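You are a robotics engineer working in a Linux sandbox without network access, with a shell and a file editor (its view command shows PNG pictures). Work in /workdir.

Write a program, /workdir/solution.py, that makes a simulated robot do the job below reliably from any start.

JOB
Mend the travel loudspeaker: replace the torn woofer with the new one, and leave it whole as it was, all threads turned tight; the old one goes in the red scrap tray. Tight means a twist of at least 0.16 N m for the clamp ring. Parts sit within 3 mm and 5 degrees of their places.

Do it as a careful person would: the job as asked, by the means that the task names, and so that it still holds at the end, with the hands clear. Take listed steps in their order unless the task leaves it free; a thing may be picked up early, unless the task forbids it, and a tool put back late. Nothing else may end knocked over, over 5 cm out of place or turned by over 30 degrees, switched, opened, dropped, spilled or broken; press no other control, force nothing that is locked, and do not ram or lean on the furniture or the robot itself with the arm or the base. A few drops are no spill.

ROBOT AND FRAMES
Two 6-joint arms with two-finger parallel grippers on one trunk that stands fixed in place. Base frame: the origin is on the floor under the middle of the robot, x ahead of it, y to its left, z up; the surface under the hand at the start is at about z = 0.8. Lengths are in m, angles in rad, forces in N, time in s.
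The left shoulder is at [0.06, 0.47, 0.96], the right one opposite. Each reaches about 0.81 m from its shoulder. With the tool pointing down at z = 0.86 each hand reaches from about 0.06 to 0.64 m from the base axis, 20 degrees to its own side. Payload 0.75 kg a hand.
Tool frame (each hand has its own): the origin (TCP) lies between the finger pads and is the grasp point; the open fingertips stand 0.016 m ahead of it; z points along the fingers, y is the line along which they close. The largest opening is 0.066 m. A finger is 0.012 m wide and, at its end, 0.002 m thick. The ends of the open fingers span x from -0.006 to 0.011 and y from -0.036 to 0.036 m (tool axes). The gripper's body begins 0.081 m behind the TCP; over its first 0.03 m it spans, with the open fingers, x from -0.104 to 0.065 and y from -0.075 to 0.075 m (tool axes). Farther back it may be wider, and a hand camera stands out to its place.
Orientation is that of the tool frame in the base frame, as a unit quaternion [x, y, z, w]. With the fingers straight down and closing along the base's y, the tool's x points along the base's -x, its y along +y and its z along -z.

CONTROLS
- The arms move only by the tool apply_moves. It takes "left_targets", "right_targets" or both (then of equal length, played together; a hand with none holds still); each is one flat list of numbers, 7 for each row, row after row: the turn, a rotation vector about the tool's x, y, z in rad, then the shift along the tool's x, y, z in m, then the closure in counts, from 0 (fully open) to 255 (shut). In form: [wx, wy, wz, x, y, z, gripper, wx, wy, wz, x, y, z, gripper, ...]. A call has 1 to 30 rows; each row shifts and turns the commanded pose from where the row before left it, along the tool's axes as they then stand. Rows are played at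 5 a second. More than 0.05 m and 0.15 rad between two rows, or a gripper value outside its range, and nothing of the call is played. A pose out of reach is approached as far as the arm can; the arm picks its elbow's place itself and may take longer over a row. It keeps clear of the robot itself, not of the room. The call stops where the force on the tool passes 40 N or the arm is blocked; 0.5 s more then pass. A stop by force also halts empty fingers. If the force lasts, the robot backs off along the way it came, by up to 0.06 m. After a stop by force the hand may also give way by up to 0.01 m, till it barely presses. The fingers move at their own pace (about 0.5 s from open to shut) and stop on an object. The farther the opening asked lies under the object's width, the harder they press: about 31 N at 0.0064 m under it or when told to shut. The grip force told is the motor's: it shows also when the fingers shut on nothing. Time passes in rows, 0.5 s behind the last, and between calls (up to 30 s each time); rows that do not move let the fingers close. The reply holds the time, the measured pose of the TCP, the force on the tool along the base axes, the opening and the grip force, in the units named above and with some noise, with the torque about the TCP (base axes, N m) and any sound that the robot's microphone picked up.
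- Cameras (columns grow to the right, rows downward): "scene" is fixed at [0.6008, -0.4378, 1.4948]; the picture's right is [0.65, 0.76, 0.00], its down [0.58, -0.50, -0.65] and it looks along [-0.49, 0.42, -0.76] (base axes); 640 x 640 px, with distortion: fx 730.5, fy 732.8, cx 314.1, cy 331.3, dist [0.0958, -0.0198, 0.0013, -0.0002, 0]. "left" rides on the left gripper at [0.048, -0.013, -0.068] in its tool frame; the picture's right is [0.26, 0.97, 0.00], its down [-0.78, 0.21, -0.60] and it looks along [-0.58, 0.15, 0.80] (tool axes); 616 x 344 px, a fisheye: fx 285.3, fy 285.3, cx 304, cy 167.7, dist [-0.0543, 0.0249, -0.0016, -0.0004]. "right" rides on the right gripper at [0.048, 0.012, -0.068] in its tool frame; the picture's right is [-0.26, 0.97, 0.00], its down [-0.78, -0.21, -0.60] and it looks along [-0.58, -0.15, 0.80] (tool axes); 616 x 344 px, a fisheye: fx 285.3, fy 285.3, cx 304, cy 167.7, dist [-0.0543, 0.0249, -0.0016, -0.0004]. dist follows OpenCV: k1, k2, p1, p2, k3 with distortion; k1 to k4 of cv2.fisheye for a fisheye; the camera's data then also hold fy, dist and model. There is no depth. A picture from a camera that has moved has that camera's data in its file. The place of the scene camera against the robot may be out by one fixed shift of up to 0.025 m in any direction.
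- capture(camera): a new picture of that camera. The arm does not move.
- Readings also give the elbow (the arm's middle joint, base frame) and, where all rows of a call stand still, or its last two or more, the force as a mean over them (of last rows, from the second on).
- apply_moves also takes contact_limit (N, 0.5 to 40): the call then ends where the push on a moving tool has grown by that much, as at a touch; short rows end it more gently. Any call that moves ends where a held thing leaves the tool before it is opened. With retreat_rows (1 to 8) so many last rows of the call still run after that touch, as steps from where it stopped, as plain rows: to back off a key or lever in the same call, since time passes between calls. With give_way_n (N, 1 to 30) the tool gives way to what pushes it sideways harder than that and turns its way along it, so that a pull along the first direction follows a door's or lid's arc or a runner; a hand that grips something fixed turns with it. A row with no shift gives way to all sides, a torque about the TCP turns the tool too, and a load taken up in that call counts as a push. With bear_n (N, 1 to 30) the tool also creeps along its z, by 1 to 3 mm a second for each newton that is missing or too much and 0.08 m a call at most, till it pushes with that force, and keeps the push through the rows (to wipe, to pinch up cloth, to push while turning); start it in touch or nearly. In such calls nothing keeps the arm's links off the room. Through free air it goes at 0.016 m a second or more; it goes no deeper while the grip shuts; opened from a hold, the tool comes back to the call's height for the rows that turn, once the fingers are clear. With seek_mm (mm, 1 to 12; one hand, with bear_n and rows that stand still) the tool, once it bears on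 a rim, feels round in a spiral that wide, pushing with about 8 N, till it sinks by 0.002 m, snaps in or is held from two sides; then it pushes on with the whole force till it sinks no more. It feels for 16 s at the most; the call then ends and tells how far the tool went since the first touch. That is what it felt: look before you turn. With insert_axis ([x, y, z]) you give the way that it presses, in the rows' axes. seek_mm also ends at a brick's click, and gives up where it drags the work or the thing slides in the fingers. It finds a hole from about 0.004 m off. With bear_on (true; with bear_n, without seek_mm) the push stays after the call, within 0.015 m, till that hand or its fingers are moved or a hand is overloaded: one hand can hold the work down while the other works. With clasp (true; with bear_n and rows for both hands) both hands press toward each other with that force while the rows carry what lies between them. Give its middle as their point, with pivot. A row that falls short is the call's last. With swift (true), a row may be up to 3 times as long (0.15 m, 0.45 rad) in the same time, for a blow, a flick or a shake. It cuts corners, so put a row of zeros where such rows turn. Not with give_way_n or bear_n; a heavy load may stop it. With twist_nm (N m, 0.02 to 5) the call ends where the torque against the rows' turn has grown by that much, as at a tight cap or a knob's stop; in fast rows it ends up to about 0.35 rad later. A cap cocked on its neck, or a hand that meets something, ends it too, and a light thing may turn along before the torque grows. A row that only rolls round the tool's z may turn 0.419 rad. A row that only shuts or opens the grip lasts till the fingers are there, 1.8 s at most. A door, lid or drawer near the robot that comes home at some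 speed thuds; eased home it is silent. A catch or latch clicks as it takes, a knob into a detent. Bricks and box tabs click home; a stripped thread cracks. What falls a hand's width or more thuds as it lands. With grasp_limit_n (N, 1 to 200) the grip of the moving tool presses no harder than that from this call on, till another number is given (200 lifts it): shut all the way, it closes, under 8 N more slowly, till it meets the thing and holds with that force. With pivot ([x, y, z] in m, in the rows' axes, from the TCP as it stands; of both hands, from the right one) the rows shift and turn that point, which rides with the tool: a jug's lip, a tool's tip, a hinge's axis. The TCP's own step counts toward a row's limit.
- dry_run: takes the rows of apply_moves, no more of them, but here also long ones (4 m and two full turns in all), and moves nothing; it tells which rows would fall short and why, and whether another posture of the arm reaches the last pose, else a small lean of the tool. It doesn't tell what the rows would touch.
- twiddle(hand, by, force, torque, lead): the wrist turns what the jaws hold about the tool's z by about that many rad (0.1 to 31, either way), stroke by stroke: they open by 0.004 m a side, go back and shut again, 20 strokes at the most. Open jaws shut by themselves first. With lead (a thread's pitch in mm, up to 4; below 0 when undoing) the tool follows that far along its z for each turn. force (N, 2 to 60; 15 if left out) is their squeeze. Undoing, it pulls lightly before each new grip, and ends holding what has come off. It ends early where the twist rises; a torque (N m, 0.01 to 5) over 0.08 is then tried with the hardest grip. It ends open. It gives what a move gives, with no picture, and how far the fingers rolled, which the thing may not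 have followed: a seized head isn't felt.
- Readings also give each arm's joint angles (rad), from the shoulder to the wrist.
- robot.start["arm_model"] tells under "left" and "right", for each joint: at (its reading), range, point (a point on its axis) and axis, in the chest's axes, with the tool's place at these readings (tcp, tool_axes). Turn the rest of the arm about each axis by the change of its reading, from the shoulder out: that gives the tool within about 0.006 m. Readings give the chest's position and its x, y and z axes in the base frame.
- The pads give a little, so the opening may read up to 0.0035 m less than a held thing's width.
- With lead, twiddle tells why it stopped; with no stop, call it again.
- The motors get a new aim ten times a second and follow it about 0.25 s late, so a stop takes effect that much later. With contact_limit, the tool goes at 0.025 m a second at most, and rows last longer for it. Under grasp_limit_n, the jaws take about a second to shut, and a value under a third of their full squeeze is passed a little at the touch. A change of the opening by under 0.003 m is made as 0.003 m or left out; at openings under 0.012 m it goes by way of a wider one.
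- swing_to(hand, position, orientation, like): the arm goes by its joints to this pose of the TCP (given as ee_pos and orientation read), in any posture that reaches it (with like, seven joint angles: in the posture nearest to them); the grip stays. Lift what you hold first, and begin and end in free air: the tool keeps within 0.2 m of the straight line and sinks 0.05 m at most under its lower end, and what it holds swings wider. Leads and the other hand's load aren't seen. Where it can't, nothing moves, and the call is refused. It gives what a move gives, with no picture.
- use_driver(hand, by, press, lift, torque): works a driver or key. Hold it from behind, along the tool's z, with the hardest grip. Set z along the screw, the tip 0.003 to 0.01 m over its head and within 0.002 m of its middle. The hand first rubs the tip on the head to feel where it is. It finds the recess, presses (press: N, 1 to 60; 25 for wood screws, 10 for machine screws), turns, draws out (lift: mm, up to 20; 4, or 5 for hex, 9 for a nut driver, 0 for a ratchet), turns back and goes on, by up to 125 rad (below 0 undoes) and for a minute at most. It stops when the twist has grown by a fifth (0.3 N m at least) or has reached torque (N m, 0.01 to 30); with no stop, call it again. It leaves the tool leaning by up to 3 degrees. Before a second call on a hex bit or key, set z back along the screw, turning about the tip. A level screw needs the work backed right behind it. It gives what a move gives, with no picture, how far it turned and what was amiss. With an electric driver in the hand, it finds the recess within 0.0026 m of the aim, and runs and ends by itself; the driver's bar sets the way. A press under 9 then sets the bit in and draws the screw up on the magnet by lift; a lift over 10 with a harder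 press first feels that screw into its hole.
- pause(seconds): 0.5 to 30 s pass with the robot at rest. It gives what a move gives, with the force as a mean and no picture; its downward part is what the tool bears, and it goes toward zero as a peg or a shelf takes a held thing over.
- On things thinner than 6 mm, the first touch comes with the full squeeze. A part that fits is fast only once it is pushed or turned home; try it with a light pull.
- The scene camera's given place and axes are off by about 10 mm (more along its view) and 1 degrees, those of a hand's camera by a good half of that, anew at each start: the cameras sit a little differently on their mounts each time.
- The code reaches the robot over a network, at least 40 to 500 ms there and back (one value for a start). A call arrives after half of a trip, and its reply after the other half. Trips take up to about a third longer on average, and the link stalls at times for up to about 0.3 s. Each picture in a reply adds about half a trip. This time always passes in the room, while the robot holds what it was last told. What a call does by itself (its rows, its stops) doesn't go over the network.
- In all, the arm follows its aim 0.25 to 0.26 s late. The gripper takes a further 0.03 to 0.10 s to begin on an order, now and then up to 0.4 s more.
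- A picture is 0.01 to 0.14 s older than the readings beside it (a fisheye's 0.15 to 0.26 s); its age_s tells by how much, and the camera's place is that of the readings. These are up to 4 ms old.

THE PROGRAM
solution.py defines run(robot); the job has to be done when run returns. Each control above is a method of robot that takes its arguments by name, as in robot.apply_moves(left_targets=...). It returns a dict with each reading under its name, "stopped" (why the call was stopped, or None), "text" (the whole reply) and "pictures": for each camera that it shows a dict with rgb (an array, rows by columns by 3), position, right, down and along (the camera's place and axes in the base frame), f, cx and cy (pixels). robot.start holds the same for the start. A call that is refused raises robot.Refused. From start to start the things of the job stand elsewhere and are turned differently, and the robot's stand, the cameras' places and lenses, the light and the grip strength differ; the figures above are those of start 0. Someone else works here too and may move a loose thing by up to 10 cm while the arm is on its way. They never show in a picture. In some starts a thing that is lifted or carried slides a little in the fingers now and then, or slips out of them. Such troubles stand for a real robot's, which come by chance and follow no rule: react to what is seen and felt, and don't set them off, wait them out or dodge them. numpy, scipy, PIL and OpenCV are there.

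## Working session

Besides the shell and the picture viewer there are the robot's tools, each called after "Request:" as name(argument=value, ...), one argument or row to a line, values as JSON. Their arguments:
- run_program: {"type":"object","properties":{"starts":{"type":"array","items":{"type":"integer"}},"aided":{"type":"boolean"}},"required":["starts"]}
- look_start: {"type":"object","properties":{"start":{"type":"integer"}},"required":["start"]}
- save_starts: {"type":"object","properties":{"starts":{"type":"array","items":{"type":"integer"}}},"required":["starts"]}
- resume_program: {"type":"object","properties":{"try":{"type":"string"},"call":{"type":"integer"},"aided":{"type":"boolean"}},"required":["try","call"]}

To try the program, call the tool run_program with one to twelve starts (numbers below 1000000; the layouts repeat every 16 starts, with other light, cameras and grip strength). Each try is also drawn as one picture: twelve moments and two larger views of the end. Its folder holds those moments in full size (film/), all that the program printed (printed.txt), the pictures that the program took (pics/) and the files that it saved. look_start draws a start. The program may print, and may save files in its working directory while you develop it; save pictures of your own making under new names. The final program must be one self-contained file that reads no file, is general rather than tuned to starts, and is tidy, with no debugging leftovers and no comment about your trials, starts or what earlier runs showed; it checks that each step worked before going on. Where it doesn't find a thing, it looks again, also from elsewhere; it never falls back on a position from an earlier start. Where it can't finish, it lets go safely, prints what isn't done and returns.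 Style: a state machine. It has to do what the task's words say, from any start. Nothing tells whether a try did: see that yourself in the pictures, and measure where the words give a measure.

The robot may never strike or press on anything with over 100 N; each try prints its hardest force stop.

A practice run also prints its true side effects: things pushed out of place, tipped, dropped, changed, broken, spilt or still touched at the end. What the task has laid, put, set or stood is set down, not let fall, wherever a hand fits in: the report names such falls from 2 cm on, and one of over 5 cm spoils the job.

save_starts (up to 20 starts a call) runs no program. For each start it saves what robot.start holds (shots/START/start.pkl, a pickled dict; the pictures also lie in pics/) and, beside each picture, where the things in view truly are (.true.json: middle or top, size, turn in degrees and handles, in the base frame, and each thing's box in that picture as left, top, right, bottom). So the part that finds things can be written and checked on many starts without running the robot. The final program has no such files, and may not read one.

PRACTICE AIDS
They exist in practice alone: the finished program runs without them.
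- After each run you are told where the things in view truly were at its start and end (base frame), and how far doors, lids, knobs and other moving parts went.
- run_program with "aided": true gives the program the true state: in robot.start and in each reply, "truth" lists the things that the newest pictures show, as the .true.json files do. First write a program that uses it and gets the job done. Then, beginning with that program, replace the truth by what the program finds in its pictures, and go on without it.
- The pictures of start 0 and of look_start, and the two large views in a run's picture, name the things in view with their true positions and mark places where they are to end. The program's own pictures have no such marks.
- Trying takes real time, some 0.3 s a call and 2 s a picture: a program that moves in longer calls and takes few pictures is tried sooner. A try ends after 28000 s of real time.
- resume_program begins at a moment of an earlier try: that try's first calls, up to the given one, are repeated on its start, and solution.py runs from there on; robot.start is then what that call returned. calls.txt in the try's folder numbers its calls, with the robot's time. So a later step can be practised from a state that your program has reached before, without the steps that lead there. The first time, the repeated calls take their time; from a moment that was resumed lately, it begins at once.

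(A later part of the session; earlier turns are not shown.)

```bash
cd /workdir; cat dev/src/50_cell.py
```

```text
# ---------------------------------------------------------------- what is known of the arms and the bench

ERROR_SPREAD = np.r_[np.radians([2.5, 1.0, 1.5, 3.5, 3.5, 3.0]), 0.004, 0.004, 0.003]
ROBOT_BASE = Solid(None, pose(), (BENCH_EDGE, 0.65), 0.0, TABLE + 0.035)


class Place(Enum):
    CASE = "seated in the speaker"
    BENCH = "on the bench, or loose on the speaker"
    TRAY = "in the tray"
    HAND = "in a hand"
    UNKNOWN = "out of sight"


class Cell:
    """Where the things are, and one Kalman filter over both arms' reading errors and the case's place."""

    def __init__(self, robot):
        self.robot = robot
        self.left, self.right = self.hands = [Hand(self, name) for name in ("left", "right")]
        self.left.other, self.right.other = self.right, self.left
        self.case = None
        self.doubt = np.diag(np.r_[ERROR_SPREAD, ERROR_SPREAD, 0.02, 0.02, 0.05] ** 2)
        self.where = dict.fromkeys((SPEAKER, NEW, TRAY), Place.UNKNOWN) | dict.fromkeys((GRILLE, RING, TORN), Place.CASE)
        self.frames = {}
        self.handled = {RING}
        self.bare = np.zeros(len(MAP), bool)

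    def case_may_have_moved(self, distance):
        self.doubt[18:, 18:] += np.diag([distance, distance, distance * 8]) ** 2

    def learn(self, arm, seen):
        """Take in a sighting of the case; returns the case's pose as that arm now places it."""
        in_tool = inverse(arm.tool()) @ seen.frame
        first = 9 * self.hands.index(arm)
        rows = np.zeros((6, 21))
        rows[:, first:first + 6] = -arm.chain.jacobian(arm.q + arm.error[:6], seen.frame[:3, 3])
        rows[:3, first + 6:first + 9] = -np.eye(3)
        rows[[0, 1, 5], [18, 19, 20]] = 1
        noise = seen.covariance + np.diag(spread(0.0005, 0.0005, 0.2, 0.25) ** 2)
        self.doubt[first:first + 9, first:first + 9] += np.diag((0.03 * ERROR_SPREAD) ** 2)
        miss = gap(seen.frame, self.case)
        if miss @ np.linalg.solve(rows @ self.doubt @ rows.T + noise, miss) > 30:
            self.case_may_have_moved(0.1)
        total = rows @ self.doubt @ rows.T + noise
        if miss @ np.linalg.solve(total, miss) < 40:
            gain = self.doubt @ rows.T @ np.linalg.inv(total)
            change = gain @ miss
            self.doubt = self.doubt - gain @ rows @ self.doubt
            self.left.error, self.right.error = self.left.error + change[:9], self.right.error + change[9:18]
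            self.case = nudge(self.case, np.array([*change[18:20], 0, 0, 0, change[20]]))
        return arm.tool() @ in_tool

    def case_outline(self, screens=()):
        return case_outline(self.outermost(), screens)

    def measure_case(self, view, reach, screens=()):
        """The best sighting of the case at its known place, else within about `reach`, else anywhere in the view."""
        outline = self.case_outline(screens)
        known = fit_outline(view, self.case, outline, spread(0.004, 0.003, 1.0, 3))
        searched = search_case(view, outline, self.case, reach, min(reach, 0.024), 8 * reach)
        fits = [known, fit_outline(view, searched, outline, spread(0.01, 0.25 * reach, 90 * reach, 6))]
        if not any(fit and fit.share > 0.55 for fit in fits):
            fits.append(find_case(view, outline))
        fits = [fit for fit in fits if fit and fit.share > 0.4 and fit.support >= (20 if fit is known else 50)]
        seen = max(fits, key=lambda fit: fit.support * (1.25 if fit is known else 1), default=None)
        grille = seen and self.untouched(GRILLE) and see_grille(view, seen.frame @ pose(Z * GRILLE.seat), 0.012)
        if grille:
            foot = grille.frame @ pose(-Z * GRILLE.seat)
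            foot = foot @ flat_pose(0, 0, 0, yaw_of(inverse(foot) @ seen.frame))
            tilt = np.degrees(np.sqrt(grille.covariance[3, 3] + grille.covariance[4, 4]))
            firm = fit_outline(view, foot, outline, spread(0.0003, 0.0003, tilt, 3), (3.5, 2.5))
            if firm and firm.support > 0.8 * seen.support:
                return firm
        return seen if seen and np.linalg.eigvalsh(seen.covariance[:3, :3]).max() < 0.0025 ** 2 else None

    def sight_case(self, arm, view, reach=0.012, screens=()):
        """The case's pose as measured in this view, whose own pose is brought up to date; or None."""
        seen = self.measure_case(view, reach, screens)
        if seen is None:
            return None
        neck = self.learn(arm, seen) @ pose(Z * NECK.seat)
        view.frame = arm.tool() @ arm.mount
        arm.sightings += 1
        return levelled(neck) @ pose(-Z * NECK.seat)

    def scene(self):
        """A view from the scene camera, set right by the case where that shows in it."""
        view = View(self.robot.capture(camera="scene")["pictures"]["scene"])
        seen = find_case(view, self.case_outline()) if self.where[SPEAKER] is Place.BENCH else None
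        if seen and np.linalg.norm(gap(self.case, seen.frame)[:3]) < 0.06:
            view.frame = shifted(view.frame, gap(self.case, seen.frame)[:3])
        return view

    def lose(self, part):
        self.where[part] = Place.UNKNOWN
        raise Trouble(f"the {part.name} is not where it was")

    def untouched(self, part):
        """Whether the part still sits in the case exactly as it was found."""
        return self.where[part] is Place.CASE and part not in self.handled

    def outermost(self):
        """The part that covers the others in the case."""
        return next((part for part in (GRILLE, RING, TORN, NEW) if self.where[part] is Place.CASE), NECK)

    def seat(self, part):
        return self.case @ pose(Z * part.seat)

    def frame_of(self, part):
        """Where the part was last known to be, or None."""
        if part is SPEAKER:
            return self.case
        return self.seat(part) if part is NECK or self.where[part] is Place.CASE else self.frames.get(part)

    def note(self, part, frame):
        """Keep in mind that the part lies there, out of its seat."""
        if part is SPEAKER:
            self.where[part], self.case = Place.BENCH, flat_pose(*frame[:2, 3], TABLE, yaw_of(frame))
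            self.case_may_have_moved(0.02)
            return
        self.where[part] = Place.BENCH
        if part is TRAY:
            frame = flat_pose(*frame[:2, 3], TABLE + TRAY.height, yaw_of(frame))
        elif not on_case(part, frame):
            frame = self.grounded(part, levelled(frame) if upright(frame) else frame)
            if self.in_tray(middle_of(part, frame)):
                self.where[part] = Place.TRAY
        self.frames[part] = frame

    def grounded(self, part, frame):
        """The pose, raised or lowered so that the part rests on the bench or on the tray's floor."""
        return shifted(frame, Z * (TABLE + TRAY_FLOOR * self.in_tray(middle_of(part, frame)) - foot_of(part, frame)))

    def astray(self, part):
        """Whether the part has fallen over, or lies loose on the speaker."""
        return (part in PROFILES and self.where[part] in (Place.BENCH, Place.TRAY)
                and (not upright(self.frames[part]) or on_case(part, self.frames[part])))

    def taken(self, point, part):
        """Whether some other part is known to lie at the point."""
        return any(apart(point, self.frames[other][:3, 3]) < 0.025 for other in (GRILLE, RING, TORN, NEW)
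                   if other is not part and self.where[other] in (Place.BENCH, Place.TRAY))

    def spot(self, view, part):
        """A sighting of the part standing anywhere on the bench, or None."""
        return next((seen for seen in spot_part(view, part, TABLE + part.height)
                     if (seen.support >= 100 if part is TRAY else not self.taken(seen.frame[:3, 3], part))), None)

    def clues(self, view, part):
        """Rough poses at which the view seems to show a part that may have fallen, those nearest its last place first."""
        if part is not TORN and (seen := self.spot(view, part)):
            yield self.grounded(part, levelled(seen.frame))
        starts = [self.grounded(part, pose(point)) for point in likely_places(view, part)]
        starts.append(self.case @ pose(X * 0.06 + Z * (CASE_TOP + part.height)))
        if part.seat > self.outermost().seat:
            starts.append(shifted(self.seat(part), Z * 0.005))
        starts = [start for start in starts if view.shows(view.pixels(start[:3, 3]), 15)
                  and ROBOT_BASE.distance(start[:3, 3]) > 0 and not self.taken(start[:3, 3], part)]
        for start in sorted(starts, key=lambda start: apart(start[:3, 3], self.frames.get(part, self.case)[:3, 3]))[:5]:
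            frame = locate([view], part, start, 0.025)
            if frame is not None and not self.taken(frame[:3, 3], part):
                yield start

    def notice(self, view):
        """Bring the places of the tray and the new woofer up to date, where they stand in this view."""
        for part in (TRAY, NEW):
            if self.where[part] in (Place.BENCH, Place.UNKNOWN) and part not in self.handled:
                if seen := self.spot(view, part):
                    self.note(part, seen.frame)

    def in_tray(self, point):
        return TRAY in self.frames and abs(apply(inverse(self.frames[TRAY]), point)[:2]).max() < TRAY.radius

    def solids(self, without=()):
        found = [ROBOT_BASE]
        if self.case is not None:
            outer = self.outermost()
            half = (np.diff(CASE_ENDS)[0] / 2 - CASE_CORNER, CASE_HALF_WIDTH - CASE_CORNER)
            found += [Solid(SPEAKER, self.case @ pose(CASE_MIDDLE), half, CASE_CORNER, TABLE + CASE_TOP + 0.002),
                      Solid(NECK, self.case, (0, 0), outer.radius, TABLE + outer.seat + THREAD_LENGTH * (outer is RING))]
        for part, frame in self.frames.items():
            if part is TRAY and self.where[part] is Place.BENCH:
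                found += [Solid(TRAY, frame @ flat_pose(0, 0, 0, side) @ pose(X * 0.048), (0, 0.048), 0.002, frame[2, 3])
                          for side in np.arange(4) * np.pi / 2]
            elif self.where[part] in (Place.BENCH, Place.TRAY):
                top = frame[2, 3] + extent(part, frame[:3, 2])[1]
                found.append(Solid(part, pose(middle_of(part, frame)), (0, 0), part.radius + 0.004 * self.astray(part), top))
        return [solid for solid in found if solid.owner not in without]

    def obstacles(self, part, frame):
        """What a hand has to keep clear of, when it holds the part there."""
        if apart(frame[:3, 3], self.case[:3, 3]) < 0.02:
            return self.solids([part, SPEAKER, NECK])
        return self.solids([part, SPEAKER] if on_case(part, frame) else [part])

    def map_bench(self, view):
        """Mark as bare bench what looks bright and colourless in this view."""
        pixels = view.pixels(MAP)
        sight = MAP - view.frame[:3, 3]
        near = view.shows(pixels) & (np.linalg.norm(sight, axis=1) < 3 * view.frame[2, 3] - 3 * TABLE)
        self.bare |= near & (sample(view.smooth.min(0) * view.neutral, pixels) > 0.72)

    def bare_radius(self, bare):
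        """For each place of the map, how far the bench is bare all round it."""
        bare = ndimage.binary_closing(bare.reshape(MAP_SHAPE))
        return ndimage.distance_transform_edt(bare).ravel() * MAP_STEP

    def free_spots(self, part, hands):
        """Places where the part can be set down for these hands, the handiest first."""
        room = np.min([solid.distance(MAP) for solid in self.solids([part])], axis=0) - part.radius
        bare = self.bare_radius(self.bare) - part.radius
        cost = apart(MAP, self.case[:3, 3]) + 3 * np.maximum(0.035 - room, 0) + 3 * np.maximum(0.02 - bare, 0)
        cost += 3 * np.maximum(0.065 + part.radius - ROBOT_BASE.distance(MAP), 0)
        for hand in hands:
            cost += 2 * np.maximum(hand.stretch(MAP) - 0.53, 0)
        cost[(room < 0.015) | (bare < 0.004)] = np.inf
        while np.isfinite(cost.min()):
            spot = MAP[cost.argmin()]
            cost[apart(MAP, spot) < 0.02] = np.inf
            if not self.in_tray(spot):
                yield spot
```

```bash
cd /workdir; cat dev/src/00_head.py; cat dev/src/70_repair.py
```

```text
"""Replaces the woofer of a travel loudspeaker, as a state machine (see Repair, at the end).

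The arms' readings are off by millimetres and degrees, so every step is aimed by the hand cameras:
the speaker's case serves as the landmark from which the errors of the readings are learned.
"""
from collections import Counter
from dataclasses import dataclass
from enum import Enum
from functools import cached_property
from itertools import islice

import cv2
import numpy as np
from scipy import ndimage, signal
from scipy.spatial.transform import Rotation

TABLE = 0.8


# ---------------------------------------------------------------- planning

UPRIGHT_REACH = 0.568       # from the shoulder, with the fingers straight down
LEANING_REACH = 0.71
NEAREST_WORK = 0.25         # clear of the robot's trunk and of the bench's edge
LABEL_SPOTS = [np.array([x, 0.004, CASE_TOP]) for x in (0.043, 0.053)]


def plan_move(cell, part, source, targets):
    """The easiest stance for taking the part from which it can be brought to one of the targets, or None."""
    plans = []
    for hand in cell.hands:
        for lean in LEANS if upright(source) else FULL_LEANS:
            for take in hand.grasps(part, source, [lean])[:8]:
                give = hand.placing(part, held_frame(take.tool, source), targets, take.q)
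                if give:
                    take.cost += give.cost
                    plans.append(take)
    return easiest(plans)


def can_be_righted(cell, part, frame):
    """Whether a hand has room to take the part, lying like that, with a full lean toward its top."""
    grasps = (grasp for hand in cell.hands for grasp in hand.grasps(part, frame, FULL_LEANS[-2:]) if grasp.room > 0.012)
    return upright(frame) or any(-grasp.tool[:3, 2] @ frame[:3, 2] > np.cos(tilt_of(frame) - 0.7) for grasp in grasps)


def plan_drag(cell, part):
    """A stance round a fallen part, and a shift straight over the bench that brings it into the open; or None."""
    frame, solids = cell.frames[part], cell.solids([part])
    start, shares = middle_of(part, frame) * [1, 1, 0] + Z * TABLE, np.linspace(0, 1, 5)[1:, None]
    pinches = by_ease(pinch for hand in cell.hands for pinch in hand.pinches(part, frame))[:10]
    shifts = [spot - start for spot in cell.free_spots(part, [pinch.hand for pinch in pinches[:1]])
              if 0.02 < apart(start, spot) < 0.09]
    for shift in sorted(shifts, key=lambda shift: not can_be_righted(cell, part, shifted(frame, shift))):
        if min(solid.distance(start + shares * shift).min() for solid in solids) > part.radius - 0.004:
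            for pinch in pinches:
                if all(pinch.hand.stance(shifted(pinch.tool, way), solids, 2 * part.radius) for way in shares * shift):
                    return pinch, shift
    return None


def scrap_poses(tray, source):
    """Poses of the torn woofer on the tray's floor: upright, or tilted as it is at the source."""
    floor = apply(tray, Z * (TRAY_FLOOR - TRAY.height))
    return resting(TORN, floor) + ([] if upright(source) else resting(TORN, floor, tilt_of(source)))


def plan_pull(cell):
    """Stances for one hand round the grille and the other on the label, and the spot on the label."""
    plans = []
    for puller in cell.hands:
        grips = puller.grasps(GRILLE, cell.seat(GRILLE), FULL_LEANS)
        for spot in LABEL_SPOTS:
            holds = puller.other.presses(apply(cell.case, spot), FULL_LEANS, cell.solids([SPEAKER]))
            for grip in grips if holds else ():
                gaps = ball_gap(grip.balls, np.array([hold.balls for hold in holds]))
                costs = [0.5 * hold.cost for hold in holds] + 60 * np.maximum(0.022 - gaps, 0) + 20 * spot[0]
                if gaps[costs.argmin()] > 0.012:
                    plans.append((grip.cost + costs.min(), grip, holds[costs.argmin()], spot))
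    return min(plans, key=lambda plan: plan[0])[1:] if plans else None


def overreach(cell, places):
    """By how much the arms would fall short of their work, were the case's axis at each of these places."""
    short = np.min([hand.stretch(places) for hand in cell.hands], axis=0) - UPRIGHT_REACH
    short = np.maximum(short, NEAREST_WORK - places[..., 0])
    if cell.untouched(GRILLE):
        label = places + cell.case[:3, :3] @ LABEL_SPOTS[0]
        both = [np.maximum(hand.stretch(places), hand.other.stretch(label)) for hand in cell.hands]
        short = np.maximum(short, np.min(both, axis=0) - LEANING_REACH)
    return short


def plan_slide(cell, spare):
    """The least shift of the case over bare bench that brings it within reach."""
    shifts = grid(span(0.1, MAP_STEP), span(0.1, MAP_STEP), [0.0])
    shifts = shifts[overreach(cell, cell.case[:3, 3] + shifts) < -spare]
    rim = apply(cell.case, rounded_rim(*CASE_ENDS, CASE_HALF_WIDTH, CASE_CORNER)[0][::4])
    room = np.min([solid.distance(rim + shifts[:, None]) for solid in cell.solids([SPEAKER, NECK])], axis=(0, 2))
    return shifts[(np.linalg.norm(shifts, axis=1) + 5 * np.maximum(0.015 - room, 0)).argmin()]


# ---------------------------------------------------------------- the job

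CASE_PRESS = 22.0           # N, with which one hand holds the case down while the other pulls the grille
ROCKING = np.r_[[0 * Z], np.repeat(circle(8) * 0.8, 2, axis=0), [0 * Z]]    # N m; a straight pull jams the grille
STROKE = 2.8                # the wrist rolls this far to either side in a stroke
RING_THREAD = 6.6 * np.pi   # the ring is free after this much of a turn
RING_TWIST = 0.21           # N m, beyond the friction of the wrist
RELEASE_HEIGHT = 0.009
SWEEP = grid([0.3, 0.5], [-0.3, -0.1, 0.1, 0.3], [TABLE])


@dataclass
class Play:
    """How far a thing may be from its place: below, above and aside (m), and its tilt and turn (degrees)."""
    below: float
    above: float
    aside: float
    tilt: float
    turn: float = 360

    def allows(self, miss):
        return (-self.below < miss[2, 3] < self.above and np.hypot(*miss[:2, 3]) < self.aside
                and tilt_of(miss) < np.radians(self.tilt) and abs(yaw_of(miss)) < np.radians(self.turn))


SEATED = {GRILLE: Play(0.002, 0.012, 0.003, 8), RING: Play(0.002, THREAD_LENGTH + 0.002, 0.002, 5),
          TORN: Play(0.006, 0.006, 0.005, 12), NEW: Play(0.004, 0.004, 0.003, 7)}
ON_NECK = Play(0.006, 0.012, 0.006, 12)
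RING_TIGHT = Play(0.002, 0.003, 0.002, 5)
GRILLE_SNAPPED = Play(0.0015, 0.001, 0.002, 3)
GRILLE_HOME = Play(0.0015, 0.0006, 0.002, 3)
STILL = Play(0.01, 0.01, 0.003, 5, 2)
AT_HOME = Play(0.01, 0.01, 0.03, 5, 22)
PATIENCE = 16               # for one state; a pass counts as 1, a failure as 3


class State(Enum):
    SEARCH = "find a thing"
    CALIBRATE = "calibrate the arms"
    PUT_DOWN = "set down what a hand holds"
    STAND_UP = "stand a fallen part on the bench"
    SLIDE = "slide the speaker within reach"
    PULL_GRILLE = "pull the grille off"
    UNSCREW = "unscrew the clamp ring"
    SCRAP = "put the torn woofer in the scrap tray"
    INSERT = "put the new woofer in"
    SEAT_RING = "set the clamp ring on its thread"
    TIGHTEN = "turn the clamp ring tight"
    FIT_GRILLE = "set the grille on"
    PRESS_GRILLE = "press the grille home"
    SLIDE_BACK = "slide the speaker back"
    CHECK = "check the work"


class Repair:
    """The state machine. Each state does one step and checks it; the next state follows from where the things are."""

    def __init__(self, robot):
        self.robot = robot
        self.cell = Cell(robot)
        self.hands = self.cell.hands
        self.seated = set()         # the parts that were seen to sit right in the case
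        self.fastened = set()       # those of them that were then turned tight or pressed home
        self.checked = False
        self.home = None            # where the case stood at first
        self.stood = None           # where it stood while the ring was last known to be tight
        self.spare = 0.0            # how far inside the arms' reach the case has to stand
        self.threaded = RING_THREAD
        self.ring_press = 10.0      # N; keeps the case from turning with the ring

    def due(self):
        """The states that are still to be gone through, in their order."""
        cell, where = self.cell, self.cell.where
        self.seated = seated = {part for part in self.seated if where[part] is Place.CASE}
        self.fastened = fastened = self.fastened & seated
        found = where[SPEAKER] is not Place.UNKNOWN
        rules = [(State.PUT_DOWN, any(hand.part for hand in self.hands)),
                 (State.SEARCH, not found),
                 (State.CALIBRATE, self.home is None),
                 (State.SEARCH, Place.UNKNOWN in where.values()),
                 (State.STAND_UP, any(map(cell.astray, (GRILLE, RING, NEW)))),
                 (State.SLIDE, found and GRILLE not in fastened and overreach(cell, cell.case[:3, 3]) > 0.008 - self.spare),
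                 (State.PULL_GRILLE, where[GRILLE] is Place.CASE and not (RING in fastened and GRILLE in seated)),
                 (State.UNSCREW, where[RING] is Place.CASE and not {NEW, RING} <= seated),
                 (State.SCRAP, where[TORN] is not Place.TRAY),
                 (State.INSERT, NEW not in seated),
                 (State.SEAT_RING, RING not in seated),
                 (State.TIGHTEN, RING not in fastened),
                 (State.FIT_GRILLE, GRILLE not in seated),
                 (State.PRESS_GRILLE, GRILLE not in fastened),
                 (State.SLIDE_BACK, self.home is not None and not AT_HOME.allows(inverse(self.home) @ cell.case)),
                 (State.CHECK, not self.checked)]
        return list(dict.fromkeys(state for state, is_due in rules if is_due))

    def run(self):
        effort = Counter()
        for hand in self.hands:
            hand.relax()
        while (due := self.due()) and effort[due[0]] < PATIENCE:
            effort[due[0]] += 1 if self.step(due[0]) else 3
        if due:
            self.give_up()
            print("Not done: " + "; ".join(state.value for state in due) + ".")
        else:
            print("The loudspeaker is mended.")

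    def step(self, state):
        if self.attempt(getattr(self, state.name.lower()), state.value):
            return True
        for hand in self.hands:
            hand.shunned.append(hand.q)
        self.recover()
        return False

    @staticmethod
    def attempt(action, purpose="draw back"):
        """Whether the action works. A refused call, or a picture that no sense can be made of, fails it like any trouble."""
        try:
            action()
            return True
        except Exception as trouble:
            print(f"{purpose}: {trouble}")
            return False

    def recover(self):
        """Bring both hands clear, keeping only what they carry."""
        for hand in self.hands:
            self.attempt(hand.draw_back)
        if self.hands[0].gap_to_other([self.hands[0].q]) < 0.05:
            self.attempt(min(self.hands, key=lambda hand: hand.opening + bool(hand.part)).park)
        for hand in self.hands:
            if not hand.part:
                self.attempt(lambda: hand.set_opening(WIDEST))
        self.cell.case_may_have_moved(0.01)

    def give_up(self):
        for hand in self.hands:
            if hand.part:
                self.attempt(hand.put_down_here)
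        for hand in self.hands:
            self.attempt(hand.park)

    def nearest(self, point):
        return min(self.hands, key=lambda hand: hand.stretch(point))

    # ------------------------------------------------ finding things

    def search_views(self, part):
        last = self.cell.frame_of(part)
        if last is None:
            yield self.cell.scene()
        elif self.nearest(last[:3, 3]).go_to_view(last[:3, 3], 0.24):
            yield self.nearest(last[:3, 3]).look()
        for hand in self.hands:
            hand.park()
        yield self.cell.scene()
        for point in SWEEP:
            if self.nearest(point).go_to_view(point, 0.28):
                yield self.nearest(point).look()

    def search(self):
        cell = self.cell
        part = next(part for part, place in cell.where.items() if place is Place.UNKNOWN)
        for view in self.search_views(part):
            if part in cell.handled:
                for clue in cell.clues(view, part):
                    frame = self.nearest(clue[:3, 3]).inspect(part, clue)
                    if frame is not None:
                        self.judge(part, inverse(cell.seat(part)) @ frame)
                        return
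            elif seen := find_case(view, cell.case_outline()) if part is SPEAKER else cell.spot(view, part):
                cell.note(part, seen.frame)
                return
        if part is NEW:
            cell.handled.add(NEW)       # it may have fallen over
        raise Trouble(f"the {part.name} is nowhere to be seen")

    def judge(self, part, miss):
        """Keep in mind where the part is, given its pose against its seat.
        A ring or grille that is askew on the neck may have caught there, so it has to come off the way it did at first."""
        right = SEATED[part].allows(miss)
        self.seated = self.seated | {part} if right else self.seated - {part}
        if right or (part in (RING, GRILLE) and ON_NECK.allows(miss)):
            self.cell.where[part] = Place.CASE
        else:
            self.cell.note(part, self.cell.seat(part) @ miss)

    def calibrate(self):
        """Each hand finds its camera's place from its fingers, and its reading errors from views of the case."""
        cell = self.cell
        for hand in self.hands:
            pictures, postures = [self.robot.start["pictures"][hand.name]], []
            for distance in (0.22, 0.19, 0.17, 0.2, 0.24, 0.18):
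                if not hand.go_to_view(apply(cell.case, CASE_MIDDLE + Z * CASE_TOP), distance, postures):
                    break
                postures.append(hand.q.copy())
                pictures.append(hand.picture())
                mount = find_mount(pictures, hand.stated_mount, hand.opening)
                if mount is not None:
                    hand.mount = mount
                    view = View(pictures[-1], hand.tool() @ hand.mount)
                    if cell.sight_case(hand, view, 0.02 if hand.sightings else 0.045) is None:
                        cell.lose(SPEAKER)
                    cell.map_bench(view)
                    cell.notice(view)
                if hand.sightings >= 3:
                    break
        if not all(hand.sightings for hand in self.hands):
            raise Trouble("a hand has not seen both its fingers and the case")
        self.home = cell.case

    # ------------------------------------------------ moving things

    def put_down(self):
        for hand in self.hands:
            if hand.part:
                hand.other.park()
                hand.put_down([hand])

    def stand_up(self):
        """A part that can't be righted as it lies takes more passes: it is first laid on its edge, or on open bench."""
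< truncated lines 324-331 >
...tance.hand.put_down([stance.hand], lambda poses: [each for each in poses if can_be_righted(cell, part, each)])
                    cell.where[part] = Place.UNKNOWN
                    return
        self.drag_clear(part)

    def drag_clear(self, part):
        """Draw a part that lies too near something out into the open, in a light grip."""
        plan = plan_drag(self.cell, part)
        if plan is None:
            raise Trouble(f"no hand can take the {part.name} as it lies")
        stance, shift = plan
        hand = stance.hand
        hand.other.park()
        frame = hand.reach_for(part, stance, pinch_pose)
        self.cell.frames[part], self.cell.where[part] = shifted(frame, shift), Place.UNKNOWN
        hand.set_opening(0.0, force=4)
        hand.move(shifted(hand.tool(), shift), 0.005, rest=1)
        hand.loosen()
        hand.rise()

    def fetch(self, part, targets):
        """Pick the part up for these targets; where no hand reaches both ends, it is handed over by way of the bench."""
        cell = self.cell
        stance = plan_move(cell, part, cell.frame_of(part), targets)
        if stance is None:
            relay = easiest(grasp for hand in self.hands for grasp in hand.grasps(part, cell.frame_of(part), FULL_LEANS))
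            if relay:
                relay.hand.pick(part, relay)
                relay.hand.put_down(self.hands, lambda poses: plan_move(cell, part, poses[0], targets) and poses)
                stance = plan_move(cell, part, cell.frame_of(part), targets)
        if stance is None:
            raise Trouble(f"the {part.name} is out of reach")
        stance.hand.pick(part, stance)
        return stance.hand

    def sight_seat(self, hand, yaw, reach):
        """The seat of the held part, by sight, turned to that yaw."""
        known, seat = self.cell.seat(hand.part), hand.sight_case(reach)[0] @ pose(Z * hand.part.seat)
        if apart(known[:3, 3], seat[:3, 3]) > reach:
            raise Trouble("the speaker has moved")
        return flat_pose(*seat[:3, 3], yaw)

    def aim_at_case(self, hand, targets, height):
        """Bring the held part that much over its seat, by sight; returns the seat's pose."""
        yaw = yaw_of(hand.bring_over(targets, height + 0.008))
        for reach in (0.03, 0.012):
            seat = self.sight_seat(hand, yaw, reach)
            hand.settle(hand.holding_at(seat, height), 0.0012, 0.002)
        return seat

    def drag_case(self, goal):
        """Slide the case over the bench to that pose, by its outermost part."""
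        cell, part = self.cell, self.cell.outermost()
        way = goal @ inverse(cell.case)
        stance = easiest(grasp for hand in self.hands for grasp in hand.grasps(part, cell.frame_of(part), LEANS)
                         if posture_ok(hand.joints_for(way @ grasp.tool, grasp.q)))
        if stance is None:
            raise Trouble("no hand can slide the speaker")
        hand = stance.hand
        hand.other.park()
        hand.reach_for(part, stance)
        hand.clasp(part)
        held = inverse(hand.tool()) @ cell.case
        beyond = 0.003 * unit(gap(goal, cell.case)[:3])
        try:
            hand.move(shifted(goal, beyond) @ inverse(held), 0.005, rest=1)
        finally:
            cell.note(SPEAKER, hand.tool() @ held)
        hand.release()
        hand.rise()
        cell.sight_case(hand, hand.look(), 0.03)

    def slide(self):
        self.drag_case(shifted(self.cell.case, plan_slide(self.cell, self.spare)))

    def slide_back(self):
        self.drag_case(self.home)

    # ------------------------------------------------ taking the speaker apart

    def pull_grille(self):
        cell = self.cell
        plan = plan_pull(cell)
        if plan is None:
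            self.spare += 0.015
            raise Trouble("the hands can't both reach the speaker")
        grip, hold, spot = plan
        puller, holder = grip.hand, hold.hand
        puller.park()
        known, axes = cell.case, hold.tool[:3, :3]
        holder.hover(hold.tool, 0.04)
        case, _ = holder.sight_case(0.03)
        if apart(case[:3, 3], known[:3, 3]) > 0.01:
            raise Trouble("the speaker has moved")
        holder.set_opening(0.0)
        holder.touch(placed(apply(case, spot), axes, lowest_corner(axes)))
        holder.push(-Z * CASE_PRESS)
        frame = puller.reach_for(GRILLE, grip)
        puller.clasp(GRILLE)
        start = puller.tool()
        self.prise(puller, frame[:3, 3])
        puller.take_up(GRILLE, inverse(start) @ frame)
        puller.check_grip()
        holder.rise()
        holder.park()
        holder.set_opening(WIDEST)
        puller.check_load(puller.look())
        puller.put_down([puller, self.nearest(cell.case[:3, 3])])

    def prise(self, puller, top):
        """Rock the grille round, pulling ever harder, till it comes and can be lifted without catching."""
        start, puller.heard = puller.tool(), ""
        for force in (5, 7, 9, 11, 13, 15, 17, 19):
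            puller.push(Z * force, top, ROCKING)
            if "pop" in puller.heard or puller.tool()[2, 3] > start[2, 3] + 0.008:
                puller.move(shifted(start, Z * 0.035), 0.005, rest=1)
                if puller.force[2] > -7.5:
                    return
        raise Trouble("the grille has not come off")

    def grip_ring(self, worker, roll):
        """Take the ring squarely from above, with the wrist at that roll, and bear down on it; returns its pose."""
        cell = self.cell
        if worker.holds(RING):
            worker.release()
            worker.rise(RING.grip + 0.01)
            worker.roll_to(roll)
            cell.case_may_have_moved(0.003)
        else:
            worker.other.park()
            self.over_ring(worker, roll, 0.025)
        for _ in range(3):
            ring = worker.sight(RING, 0.03)
            grasp = grasp_pose(RING, ring, hand_axes(heading_of(worker.tool()), 0), 0.001)
            if apart(grasp[:3, 3], worker.tool()[:3, 3]) < 0.008:
                worker.move(shifted(grasp, Z * (RING.grip + 0.006)), rest=1)
                worker.settle(grasp)
                worker.clasp(RING)
                worker.push(-Z * self.ring_press)
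                return worker.gripped(RING, ring)
            if overreach(cell, cell.case[:3, 3]) > 0.008:
                break
            self.over_ring(worker, roll, 0.015)
        raise Trouble("the speaker has moved")

    def over_ring(self, worker, roll, height):
        top = shifted(self.cell.seat(RING), Z * (RING.grip + height))
        q = worker.joints_for(grasp_pose(RING, top, hand_axes(0, 0), 0.0))
        worker.travel(None if q is None else np.r_[q[:5], roll])

    def unscrew(self):
        worker = self.nearest(self.cell.case[:3, 3])
        for _ in range(8):
            ring = self.grip_ring(worker, STROKE if self.threaded else 0.0)
            if self.threaded:
                stroke = np.clip(self.threaded, 2.2, 2 * STROKE)
                begun = self.break_loose(worker, ring) if self.threaded == RING_THREAD else 0.0
                worker.screw(ring[:3, 3], begun - stroke)
                self.threaded = max(self.threaded - stroke, 0.0)
            if not self.threaded:
                if self.lift_ring(worker, ring):
                    worker.put_down([worker])
                    return
                self.threaded = np.pi
        raise Trouble("the ring does not come free")

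    def break_loose(self, worker, ring):
        """Undo the ring slowly until it runs lightly; returns how far it has turned."""
        worker.screw(ring[:3, 3], -0.35, 0.04)
        twists = []
        for _ in range(3):
            worker.screw(ring[:3, 3], -0.08, 0.04)
            twists.append(abs(worker.torque[2]))
        if np.mean(twists) > 0.22:
            self.press_harder()
            raise Trouble("the case turns with the ring")
        return 0.35 + 0.08 * len(twists)

    def lift_ring(self, worker, ring):
        """Lift the ring off its thread; if the case comes along, set it back."""
        cell = self.cell
        ring, start = worker.gripped(RING, ring), worker.tool()
        worker.move(shifted(start, Z * 0.012), 0.002, rest=1)
        lift, view = worker.tool() @ inverse(start), worker.look()
        outline = case_outline(NECK, [(RING, lift @ ring)])
        standing, lifted = (fit_outline(view, case, outline, spread(0.002, 0.002, 3, 5)) for case in (cell.case, lift @ cell.case))
        if lifted and lifted.frame[2, 3] > TABLE + 0.005 and lifted.support > 10 + (standing.support if standing else 0):
            worker.move(start, 0.002, rest=1)
            return False
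        worker.take_up(RING, inverse(start) @ ring)
        worker.rise(0.018)
        worker.check_load(worker.look())
        return True

    def scrap(self):
        cell = self.cell
        hand = self.fetch(TORN, scrap_poses(cell.frames[TRAY], cell.frame_of(TORN)))
        for _ in range(3):
            known = cell.frames[TRAY]
            target = hand.bring_over(scrap_poses(known, hand.load()), 0.035)
            view = hand.look()
            hand.check_load(view)
            shift = gap(hand.sight(TRAY, 0.03, view), known)[:3]
            if np.linalg.norm(shift) < 0.015:
                hand.lower(shifted(target, shift))
                hand.let_go()
                hand.rise()
                hand.sight(TORN, 0.015)
                return
        raise Trouble("the tray keeps moving")

    # ------------------------------------------------ putting it together

    def sits_right(self, hand, part, play):
        """Whether the part is that near its seat; if it doesn't seem so, a second look from elsewhere decides."""
        for again in (False, True):
            if again:
                hand.go_to_view(self.cell.seat(part)[:3, 3], 0.14, [hand.q])
            case, view = hand.sight_case()
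            seat = case @ pose(Z * part.seat)
            seen = see_part(view, part, seat, 0.01, 0.003, 5)
            if seen and play.allows(inverse(seat) @ seen.frame):
                if part is RING and not shows_cone(view, case @ pose(Z * NEW.seat)):
                    self.cell.lose(NEW)
                return True
        return False

    def check_seat(self, hand, part):
        if not self.sits_right(hand, part, SEATED[part]):
            self.cell.lose(part)
        self.seated.add(part)

    def insert(self):
        targets = turns_of(self.cell.seat(NEW))
        hand = self.fetch(NEW, targets)
        hand.lower(self.aim_at_case(hand, targets, 0.023), 0.0007)
        hand.let_go()
        self.cell.where[NEW] = Place.CASE
        hand.rise(0.015)
        self.check_seat(hand, NEW)

    def ease_on(self, hand, seat, height):
        """Let the ring or grille slide out of a light grip just over the neck: it finds its seat best by itself."""
        part = hand.part
        hand.settle(hand.holding_at(seat, height), 0.0007, 0.0015)
        hand.squeeze(2)
        for _ in range(3):
            seat = self.sight_seat(hand, yaw_of(seat), 0.008)
            if apart(seat[:3, 3], hand.load()[:3, 3]) < 0.0007:
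                break
            hand.settle(hand.holding_at(seat, height), 0.0005, 0.0015)
        hand.loosen()
        hand.part, self.cell.where[part] = None, Place.CASE
        self.cell.case_may_have_moved(0.003)

    def seat_ring(self):
        targets = turns_of(self.cell.seat(RING))
        hand = self.fetch(RING, targets)
        self.ease_on(hand, self.aim_at_case(hand, targets, THREAD_LENGTH + 0.02), THREAD_LENGTH + RELEASE_HEIGHT)
        hand.rise(0.008)
        self.check_seat(hand, RING)

    def tighten(self):
        worker = self.nearest(self.cell.case[:3, 3])
        friction = worker.roll_friction()
        for _ in range(7):
            ring = self.grip_ring(worker, -STROKE)
            if worker.screw(ring[:3, 3], 2 * STROKE, twist_nm=0.12) and self.try_twist(worker, friction):
                self.threaded = RING_THREAD
                worker.release()
                worker.rise(0.02)
                if not self.sits_right(worker, RING, RING_TIGHT):
                    self.seated -= {RING, NEW}
                    raise Trouble("the ring is tight before it is down, so it or the woofer sits askew")
                self.fastened.add(RING)
                self.stood = self.cell.case
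                return
        self.seated.discard(RING)
        raise Trouble("the ring has not taken the thread")

    def try_twist(self, worker, friction):
        """Turn the ring on in small steps; tells whether it takes the full twist at several of them."""
        ring, firm = self.grip_ring(worker, 0.0), 0
        for _ in range(16):
            worker.screw(ring[:3, 3], 0.045)
            firm += worker.torque[2] - friction > RING_TWIST
            if firm == 4:
                return True
        self.press_harder()
        return False

    def press_harder(self):
        self.ring_press = min(self.ring_press + 3, 18)

    def fit_grille(self):
        targets = turns_of(self.cell.seat(GRILLE), 6)
        hand = self.fetch(GRILLE, targets)
        seat = self.aim_at_case(hand, targets, 0.025)
        self.stood = self.cell.case
        self.ease_on(hand, seat, RELEASE_HEIGHT)
        hand.rise(0.022)
        self.check_seat(hand, GRILLE)

    def press_grille(self):
        cell = self.cell
        if not STILL.allows(inverse(self.stood) @ cell.case):
            self.fastened.discard(RING)
            raise Trouble("the case has been jolted, which can loosen the ring")
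        top = cell.seat(GRILLE)[:3, 3]
        stance = easiest(press for hand in self.hands for press in hand.presses(top, LEANS, cell.solids([SPEAKER, NECK])))
        if stance is None:
            raise Trouble("the grille is out of reach")
        hand, axes = stance.hand, stance.tool[:3, :3]
        hand.other.park()
        hand.hover(stance.tool, 0.03)
        top = hand.sight(GRILLE, 0.03)[:3, 3]
        hand.set_opening(0.0)
        hand.touch(placed(top, axes, TIP))
        hand.heard = ""
        for force in range(12, 40, 4):
            hand.push(-Z * force, top)
            if "snap" in hand.heard:
                break
        hand.rise()
        hand.set_opening(WIDEST)
        if not self.sits_right(hand, GRILLE, GRILLE_SNAPPED if "snap" in hand.heard else GRILLE_HOME):
            self.seated.discard(GRILLE)
            raise Trouble("the grille has not gone home")
        self.fastened.add(GRILLE)

    def check(self):
        """A last look at the tray, since others work here too; then the hands go clear."""
        cell = self.cell
        hand = self.nearest(cell.frames[TRAY][:3, 3])
        if hand.go_to_view(cell.frames[TRAY][:3, 3], 0.2):
            view = hand.look()
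            hand.sight(TRAY, 0.03, view)
            hand.sight(TORN, 0.03, view)
        for hand in self.hands:
            hand.park()
        self.checked = cell.where[TORN] is Place.TRAY


def run(robot):
    Repair(robot).run()
```

```bash
cd /workdir; cat dev/src/60_hands.py
```

```text
# ---------------------------------------------------------------- the hands among the things

PARKED = np.array([0.0, -0.35, 2.0, 0.0, 1.3, 0.0])
FREE_HEIGHT = TABLE + 0.085         # an empty hand travels above everything on the near part of the bench
CARRY_HEIGHT = TABLE + 0.035        # a part is carried low, and raised only over what is in its way
LEANS = np.radians([0, -10, 10, -20, 20, -30, 30])
FULL_LEANS = np.radians([0, -15, 15, -30, 30, -45, 45])
ON_EDGE = np.pi / 2


@dataclass
class Stance:
    """A pose that a hand can take up, and how awkward it is."""
    hand: "Hand"
    tool: np.ndarray
    q: np.ndarray
    opening: float
    balls: np.ndarray
    room: float
    cost: float


def easiest(stances):
    return min(filter(None, stances), key=lambda stance: stance.cost, default=None)


def by_ease(stances):
    return sorted(filter(None, stances), key=lambda stance: stance.cost)


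def opening_for(part, frame):
    """For a fallen part the fingers open no wider than they must."""
    return WIDEST if upright(frame) else min(2 * part.radius + 0.012, WIDEST)


def likeness(q, postures):
    return sum(max(0.0, 1 - np.linalg.norm((q - other) * [1, 1, 1, 1.2, 1.2, 0.6])) for other in postures)


def turns_of(frame, count=12):
    return [frame @ flat_pose(0, 0, 0, 2 * np.pi * index / count) for index in range(count)]


class Hand(Arm):
    """An arm that finds its way among the things, and takes and places them by sight."""

    def __init__(self, cell, name):
        super().__init__(cell.robot, name, cell.robot.start)
        self.cell = cell
        self.sightings = 0
        self.part = None
        self.held = None        # the held part's frame in the tool's
        self.askew = False      # whether it may have tipped in the fingers by an unknown angle
        self.shunned = []       # joint readings at which a step has failed

    def stretch(self, point):
        return apart(point, self.chain.shoulder)

    def load(self, q=None):
        return self.tool(q) @ self.held

    # ------------------------------------------------ choosing poses

    def stance(self, tool, solids, opening=WIDEST, laden=False):
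        q = self.joints_for(tool)
        if tool[2, 2] > -0.64 or not (posture_ok(q) and posture_ok(self.joints_for(shifted(tool, Z * 0.035)))):
            return None
        balls = arm_balls(self, q, opening)
        room = solid_gap(balls, solids)
        slant = np.arccos(min(-tool[2, :3] @ unit(TIP - self.mount[:3, 3]), 1))
        cost = ((np.pi - tilt_of(tool)) ** 2 + 0.3 * slant ** 2 + 0.1 * abs(q[3]) + 0.01 * q[5] ** 2
                + 25 * max(0.0, 0.015 - room) + max(0.0, 0.9 - q[2]) + max(0.0, 0.6 - q[4])
                + 0.5 * likeness(q, self.shunned))
        if apart(tool[:3, 3], self.cell.case[:3, 3]) < 0.02:    # the case is hidden under the camera, and behind a load
            along = tool[:3, 0] @ self.cell.case[:3, 0]
            cost += 0.6 * max(0.0, along - 0.3, laden * (-1.5 * along - 0.35))
        return Stance(self, tool, q, opening, balls, room, cost) if room > 0.002 else None

    def grasps(self, part, frame, leans):
        """Stances round the part, the easiest first."""
        solids, headings = self.cell.obstacles(part, frame), HEADINGS
        if np.sin(tilt_of(frame)) > 0.2:
            headings = np.arctan2(frame[1, 2], frame[0, 2]) + np.array([0, np.pi])
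        tools = [grasp_pose(part, frame, hand_axes(*angles)) for angles in grid(headings, leans)]
        return by_ease(self.stance(tool, solids, opening_for(part, frame)) for tool in tools)

    def pinches(self, part, frame):
        """Stances round a fallen part from any side, rather with a finger at either end of it than askew."""
        tools = [pinch_pose(part, frame, hand_axes(*angles)) for angles in grid(HEADINGS, FULL_LEANS)]
        found = by_ease(self.stance(tool, self.cell.obstacles(part, frame), opening_for(part, frame)) for tool in tools)
        for stance in found:
            stance.cost += 3 * abs((stance.tool[:2, :2].T @ frame[:2, 2]).prod())
        return found

    def presses(self, spot, leans, solids):
        """Stances with the shut fingertips on the spot."""
        axes = [hand_axes(*angles) for angles in grid(HEADINGS, leans)]
        return list(filter(None, [self.stance(placed(spot, each, lowest_corner(each)), solids, 0.0) for each in axes]))

    def placing(self, part, held, targets, start):
        """The easiest stance with the part, held like that, at one of the targets; the grille rather at the first."""
        solids = self.cell.obstacles(part, targets[0])
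        found = [self.stance(target @ inverse(held), solids, laden=True) for target in targets]
        for index, stance in enumerate(found):
            if stance:
                stance.cost += 0.03 * abs(stance.q[5] - start[5]) + 0.5 * (part is GRILLE and index > 0)
        return easiest(found)

    # ------------------------------------------------ getting about

    def balls(self, q):
        balls = arm_balls(self, q, self.opening)
        if self.part:
            rim = circle(8) * (self.part.radius - 0.006)
            rims = np.r_[rim - Z * 0.006, rim - Z * (self.part.height - 0.006)]
            balls = np.r_[balls, np.c_[apply(self.load(q), rims), np.full(16, 0.006 + 0.012 * self.askew)]]
        return balls

    def raised(self, q, lift):
        return q - np.eye(6)[1] * lift / max(0.15, self.stretch(self.tool(q)[:3, 3]))

    def route(self, waypoints):
        """A way through the joints, raised at the shoulder over whatever lies on it."""
        path, solids = [self.q], self.cell.solids()
        for goal in waypoints:
            distance = np.linalg.norm(gap(self.tool(goal), self.tool(path[-1]))[:3])
            count = int(max((abs(goal - path[-1]) / [1, 1, 1, 1, 1, 1.2]).max() / 0.1, distance / 0.025)) + 1
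            path += list(np.linspace(path[-1], goal, count + 1)[1:])
        path = np.array(path)
        high = path.copy()
        for _ in range(2):
            floor = CARRY_HEIGHT if self.part else FREE_HEIGHT
            high = np.array([self.raised(q, lift_needed(self.balls(q), solids, floor, 0.012)) for q in high])
        high[:, 1] = path[:, 1] - ndimage.maximum_filter1d(path[:, 1] - high[:, 1], 3)
        return [*high, path[-1]]

    def gap_to_other(self, path):
        return ball_gap(np.array([self.balls(q) for q in path]), self.other.balls(self.other.q)).min()

    def travel(self, goal):
        """Through free air to these joint readings, drawn in on the way where the other hand is near."""
        if goal is None or joint_room(goal) < 0.02:
            raise Trouble(f"the {self.name} arm can't reach its next pose")
        start_in, goal_in = (q + (PARKED - q) * [0, 0.45, 0.45, 0, 0, 0] for q in (self.q, goal))
        best = (min(0.004, self.gap_to_other([self.q]) - 0.005), None)
        for detour in ([], [goal_in], [start_in], [start_in, goal_in]):
            path = self.route(detour + [goal])
            if self.gap_to_other(path) > best[0] + 0.002:
                best = (self.gap_to_other(path), path)
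            if best[0] > 0.03:
                break
        if best[1] is None:
            raise Trouble("the hands are in each other's way")
        self.follow(best[1], rest=1)

    def hover(self, tool, height):
        self.travel(self.joints_for(shifted(tool, Z * height)))

    def rise(self, height=0.03):
        """Straight up; where the arm is too stretched for that, by the shoulder alone."""
        self.follow(self.line(shifted(self.tool(), Z * height), 0.005) or [self.raised(self.q, height)], rest=1)

    def park(self):
        goal = np.r_[PARKED[:5], np.clip(self.q[5], -1.5, 1.5)]
        if abs(self.q - goal).max() > 0.1:
            self.travel(goal)

    # ------------------------------------------------ looking

    def viewpoints(self, point, distance):
        """Joint readings at which the camera sees the point past the fingertips, each with the view's slant."""
        camera = self.mount[:3, 3]
        sight = unit(TIP + X * 0.008 - camera)
        for angles in grid(HEADINGS, FULL_LEANS):
            axes = hand_axes(*angles)
            q = self.joints_for(placed(point, axes, camera + sight * distance))
            if posture_ok(q, 0.15) and not lift_needed(self.balls(q), [], FREE_HEIGHT, 0.0):
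                yield q, np.arccos(min(-(axes @ sight)[2], 1))

    def go_to_view(self, point, distance, unlike=()):
        """Bring the camera near the point, in a posture that differs from those in `unlike`; False if out of reach."""
        def cost(choice):
            q, slant = choice
            return slant ** 2 + 0.25 * abs(q - self.q).max() + 0.1 * abs(q[3]) + 3 * likeness(q, unlike)

        for farther in (1.0, 1.25, 1.6, 2.0):
            choices = list(self.viewpoints(point, distance * farther))
            if choices:
                self.other.park()
                self.travel(min(choices, key=cost)[0])
                return True
        return False

    def check_grip(self):
        if not self.holds(self.part):
            raise Trouble(f"the {self.part.name} has slipped from the fingers")

    def check_load(self, view):
        """Make sure that the part is still held, and measure how it now sits in the fingers."""
        self.check_grip()
        if self.part is TORN or not upright(self.load()):
            return
        seen = see_part(view, self.part, self.load(), 0.008, 0.006, 3)
        self.askew = seen is None
        if seen:
            tilted = tilt_of(seen.frame) > np.radians(1.5 if self.part is GRILLE else 4)
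            self.held = inverse(self.tool()) @ (seen.frame if tilted else levelled(seen.frame))

    def sight_case(self, reach=0.012):
        """Look at the case, and at what the hand holds; returns the case's pose and the view."""
        view = self.look()
        if self.part:
            self.check_load(view)
        case = self.cell.sight_case(self, view, reach, [(self.part, self.load())] if self.part else [])
        if case is None:
            self.cell.lose(SPEAKER)
        return case, view

    def sight(self, part, reach, view=None):
        """The pose of a part that lies on the bench or in the tray, or sits in the case."""
        cell, seated = self.cell, part is NECK or self.cell.where[part] is Place.CASE
        if seated and (part in (NECK, TORN) or cell.untouched(part)):
            return self.sight_case(reach)[0] @ pose(Z * part.seat)
        view = view or self.look()
        if seated:
            case = cell.sight_case(self, view, reach)
            if seen := see_part(view, part, cell.seat(part), reach if case is None else 0.008, 0.003, 3):
                return levelled(seen.frame)
            cell.lose(SPEAKER if case is None else part)
        if part is TORN or cell.astray(part):
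            slack = 0.2 * (cell.where[part] is Place.TRAY)      # against the red, its colours are proof enough
            frame = locate([view], part, cell.frames[part], min(reach, 0.02), any_tilt=False, edge_slack=slack)
        else:
            seen = see_part(view, part, cell.frames[part], reach, 0.002, 2) or cell.spot(view, part)
            frame = seen.frame if seen else None
        if frame is None:
            cell.lose(part)
        cell.note(part, frame)
        return levelled(frame) if upright(frame) else frame

    def inspect(self, part, guess):
        """The pose of a part that may lie anyhow, from close views from two sides; or None."""
        views, postures = [], []
        while len(views) < 2 and self.go_to_view(middle_of(part, guess), 0.17, postures):
            postures.append(self.q.copy())
            views.append(self.look())
            self.cell.sight_case(self, views[-1])
            self.cell.map_bench(views[-1])
        return identify(views, part, guess) if views else None

    # ------------------------------------------------ taking and placing

    def touch(self, tool):
        self.settle(shifted(tool, Z * 0.008), 0.0015, 0.003)
        self.move(shifted(tool, -Z * 0.002), step=0.003, rest=1)

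    def reach_for(self, part, stance, tool_for=grasp_pose):
        """Bring the open fingers round the part, and return its pose. A fallen part stays in sight if they come lengthwise."""
        known, axes = self.cell.frame_of(part), stance.tool[:3, :3]
        back = Z if upright(known) else axes[:, 2] / axes[2, 2]
        top = known[2, 3] + (0.0 if upright(known) else extent(part, known[:3, 2])[1])
        depth = top - apply(stance.tool, lowest_corner(axes))[2]
        if stance.opening < WIDEST:
            self.set_opening(stance.opening)
        self.travel(self.joints_for(shifted(stance.tool, back * (depth + 0.025))))
        frame = self.sight(part, 0.03)
        if apart(frame[:3, 3], known[:3, 3]) > 0.02:
            raise Trouble(f"the {part.name} stands elsewhere than planned for")
        self.move(shifted(tool_for(part, frame, axes), back * (depth + 0.007)), rest=1)
        above, frame = frame, self.sight(part, 0.01)
        if apart(frame[:3, 3], above[:3, 3]) > 0.008:
            raise Trouble(f"the {part.name} has moved")
        grasp = tool_for(part, frame, axes)
        if not upright(frame) and apply(grasp, lowest_corner(axes))[2] < foot_of(part, frame) + 0.002:
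            self.touch(grasp)
        else:
            self.settle(grasp)
        return frame

    def clasp(self, part):
        self.grip()
        if not self.holds(part):
            raise Trouble(f"the fingers have not closed on the {part.name}")

    def gripped(self, part, known):
        """The pose of a part that the fingers have closed on, which may have shifted it a little."""
        seen = see_part(self.look(), part, known, 0.008, 0.003, 3)
        return levelled(seen.frame) if seen else known

    def take_up(self, part, held):
        self.part, self.held, self.askew = part, held, False
        self.cell.where[part] = Place.HAND
        self.cell.handled.add(part)

    def pick(self, part, stance):
        self.other.park()
        frame = self.reach_for(part, stance)
        self.clasp(part)
        self.take_up(part, held_frame(self.tool(), frame))
        self.rise()
        self.check_load(self.look())

    def holding_at(self, frame, height=0.0):
        """The tool's pose at which the held part is that much above the frame."""
        return shifted(frame, Z * height) @ inverse(self.held)

    def bring_over(self, targets, height):
        """Carry the part above the easiest of the targets, which is returned."""
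        stance = self.placing(self.part, self.held, targets, self.q)
        if stance is None:
            raise Trouble(f"the {self.name} arm can't bring the {self.part.name} to its place")
        self.hover(stance.tool, height)
        return stance.tool @ self.held

    def lower(self, frame, across=0.003):
        """Lower the part to the frame, and on until it bears on something."""
        self.settle(self.holding_at(frame, 0.006), across, 0.003)
        for depth in (0.006, 0.011, 0.016):
            self.move(self.holding_at(frame, -depth), step=0.003, rest=1)
            if self.load()[2, 3] > frame[2, 3] - depth + 0.0035:
                return

    def let_go(self):
        part, frame = self.part, self.load()
        self.release()
        self.part = None
        self.cell.note(part, frame)

    def draw_back(self):
        """Let go of whatever isn't being carried, and rise clear of the things."""
        self.relax()
        if self.part and not self.holds(self.part):
            part = self.part
            self.let_go()
            self.cell.where[part] = Place.UNKNOWN
        elif self.part:
            self.squeeze()
        elif self.closure and self.opening > 0.01:
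            self.release()
        if lift_needed(self.balls(self.q), self.cell.solids(), TABLE + 0.02, 0.008):
            self.rise()

    def put_down_here(self):
        """Lower the held part till it bears on whatever is under it, and let go."""
        while self.tool()[2, 3] > TABLE:
            height = self.tool()[2, 3]
            self.move(shifted(self.tool(), -Z * 0.015), 0.005, rest=1)
            if self.tool()[2, 3] > height - 0.005:
                break
        self.let_go()
        self.rise()

    def choose_spot(self, hands, suitable):
        """A bare spot for the held part and its poses there: upright if it can be, else on its edge, else as it is."""
        for tilt, room in grid([0.0, ON_EDGE, tilt_of(self.load())], [0.012, 0.0]):
            for spot in islice(self.cell.free_spots(self.part, hands), 8 if room else 60):
                targets = resting(self.part, spot, tilt)
                stance = self.placing(self.part, self.held, targets, self.q)
                if stance and stance.room > room and (targets := suitable(targets)):
                    if self.placing(self.part, self.held, targets, self.q):
                        return spot, targets
        raise Trouble(f"there is no room to set the {self.part.name} down")

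    def put_down(self, hands, suitable=list):
        """Set the held part down where it is handy for these hands, in one of the poses that `suitable` picks out."""
        cell = self.cell
        spot, targets = self.choose_spot(hands, suitable)
        target = self.bring_over(targets, CARRY_HEIGHT - TABLE)
        view = self.look()
        self.check_load(view)
        cell.notice(view)
        if min(solid.distance(spot) for solid in cell.solids()) < self.part.radius + 0.008:
            raise Trouble(f"the spot for the {self.part.name} is taken")
        bare, cell.bare = cell.bare, cell.bare & (apart(MAP, spot) > 0.015)     # if this fails, it isn't tried again
        self.lower(target)
        cell.bare = bare
        self.let_go()
        self.rise()
```

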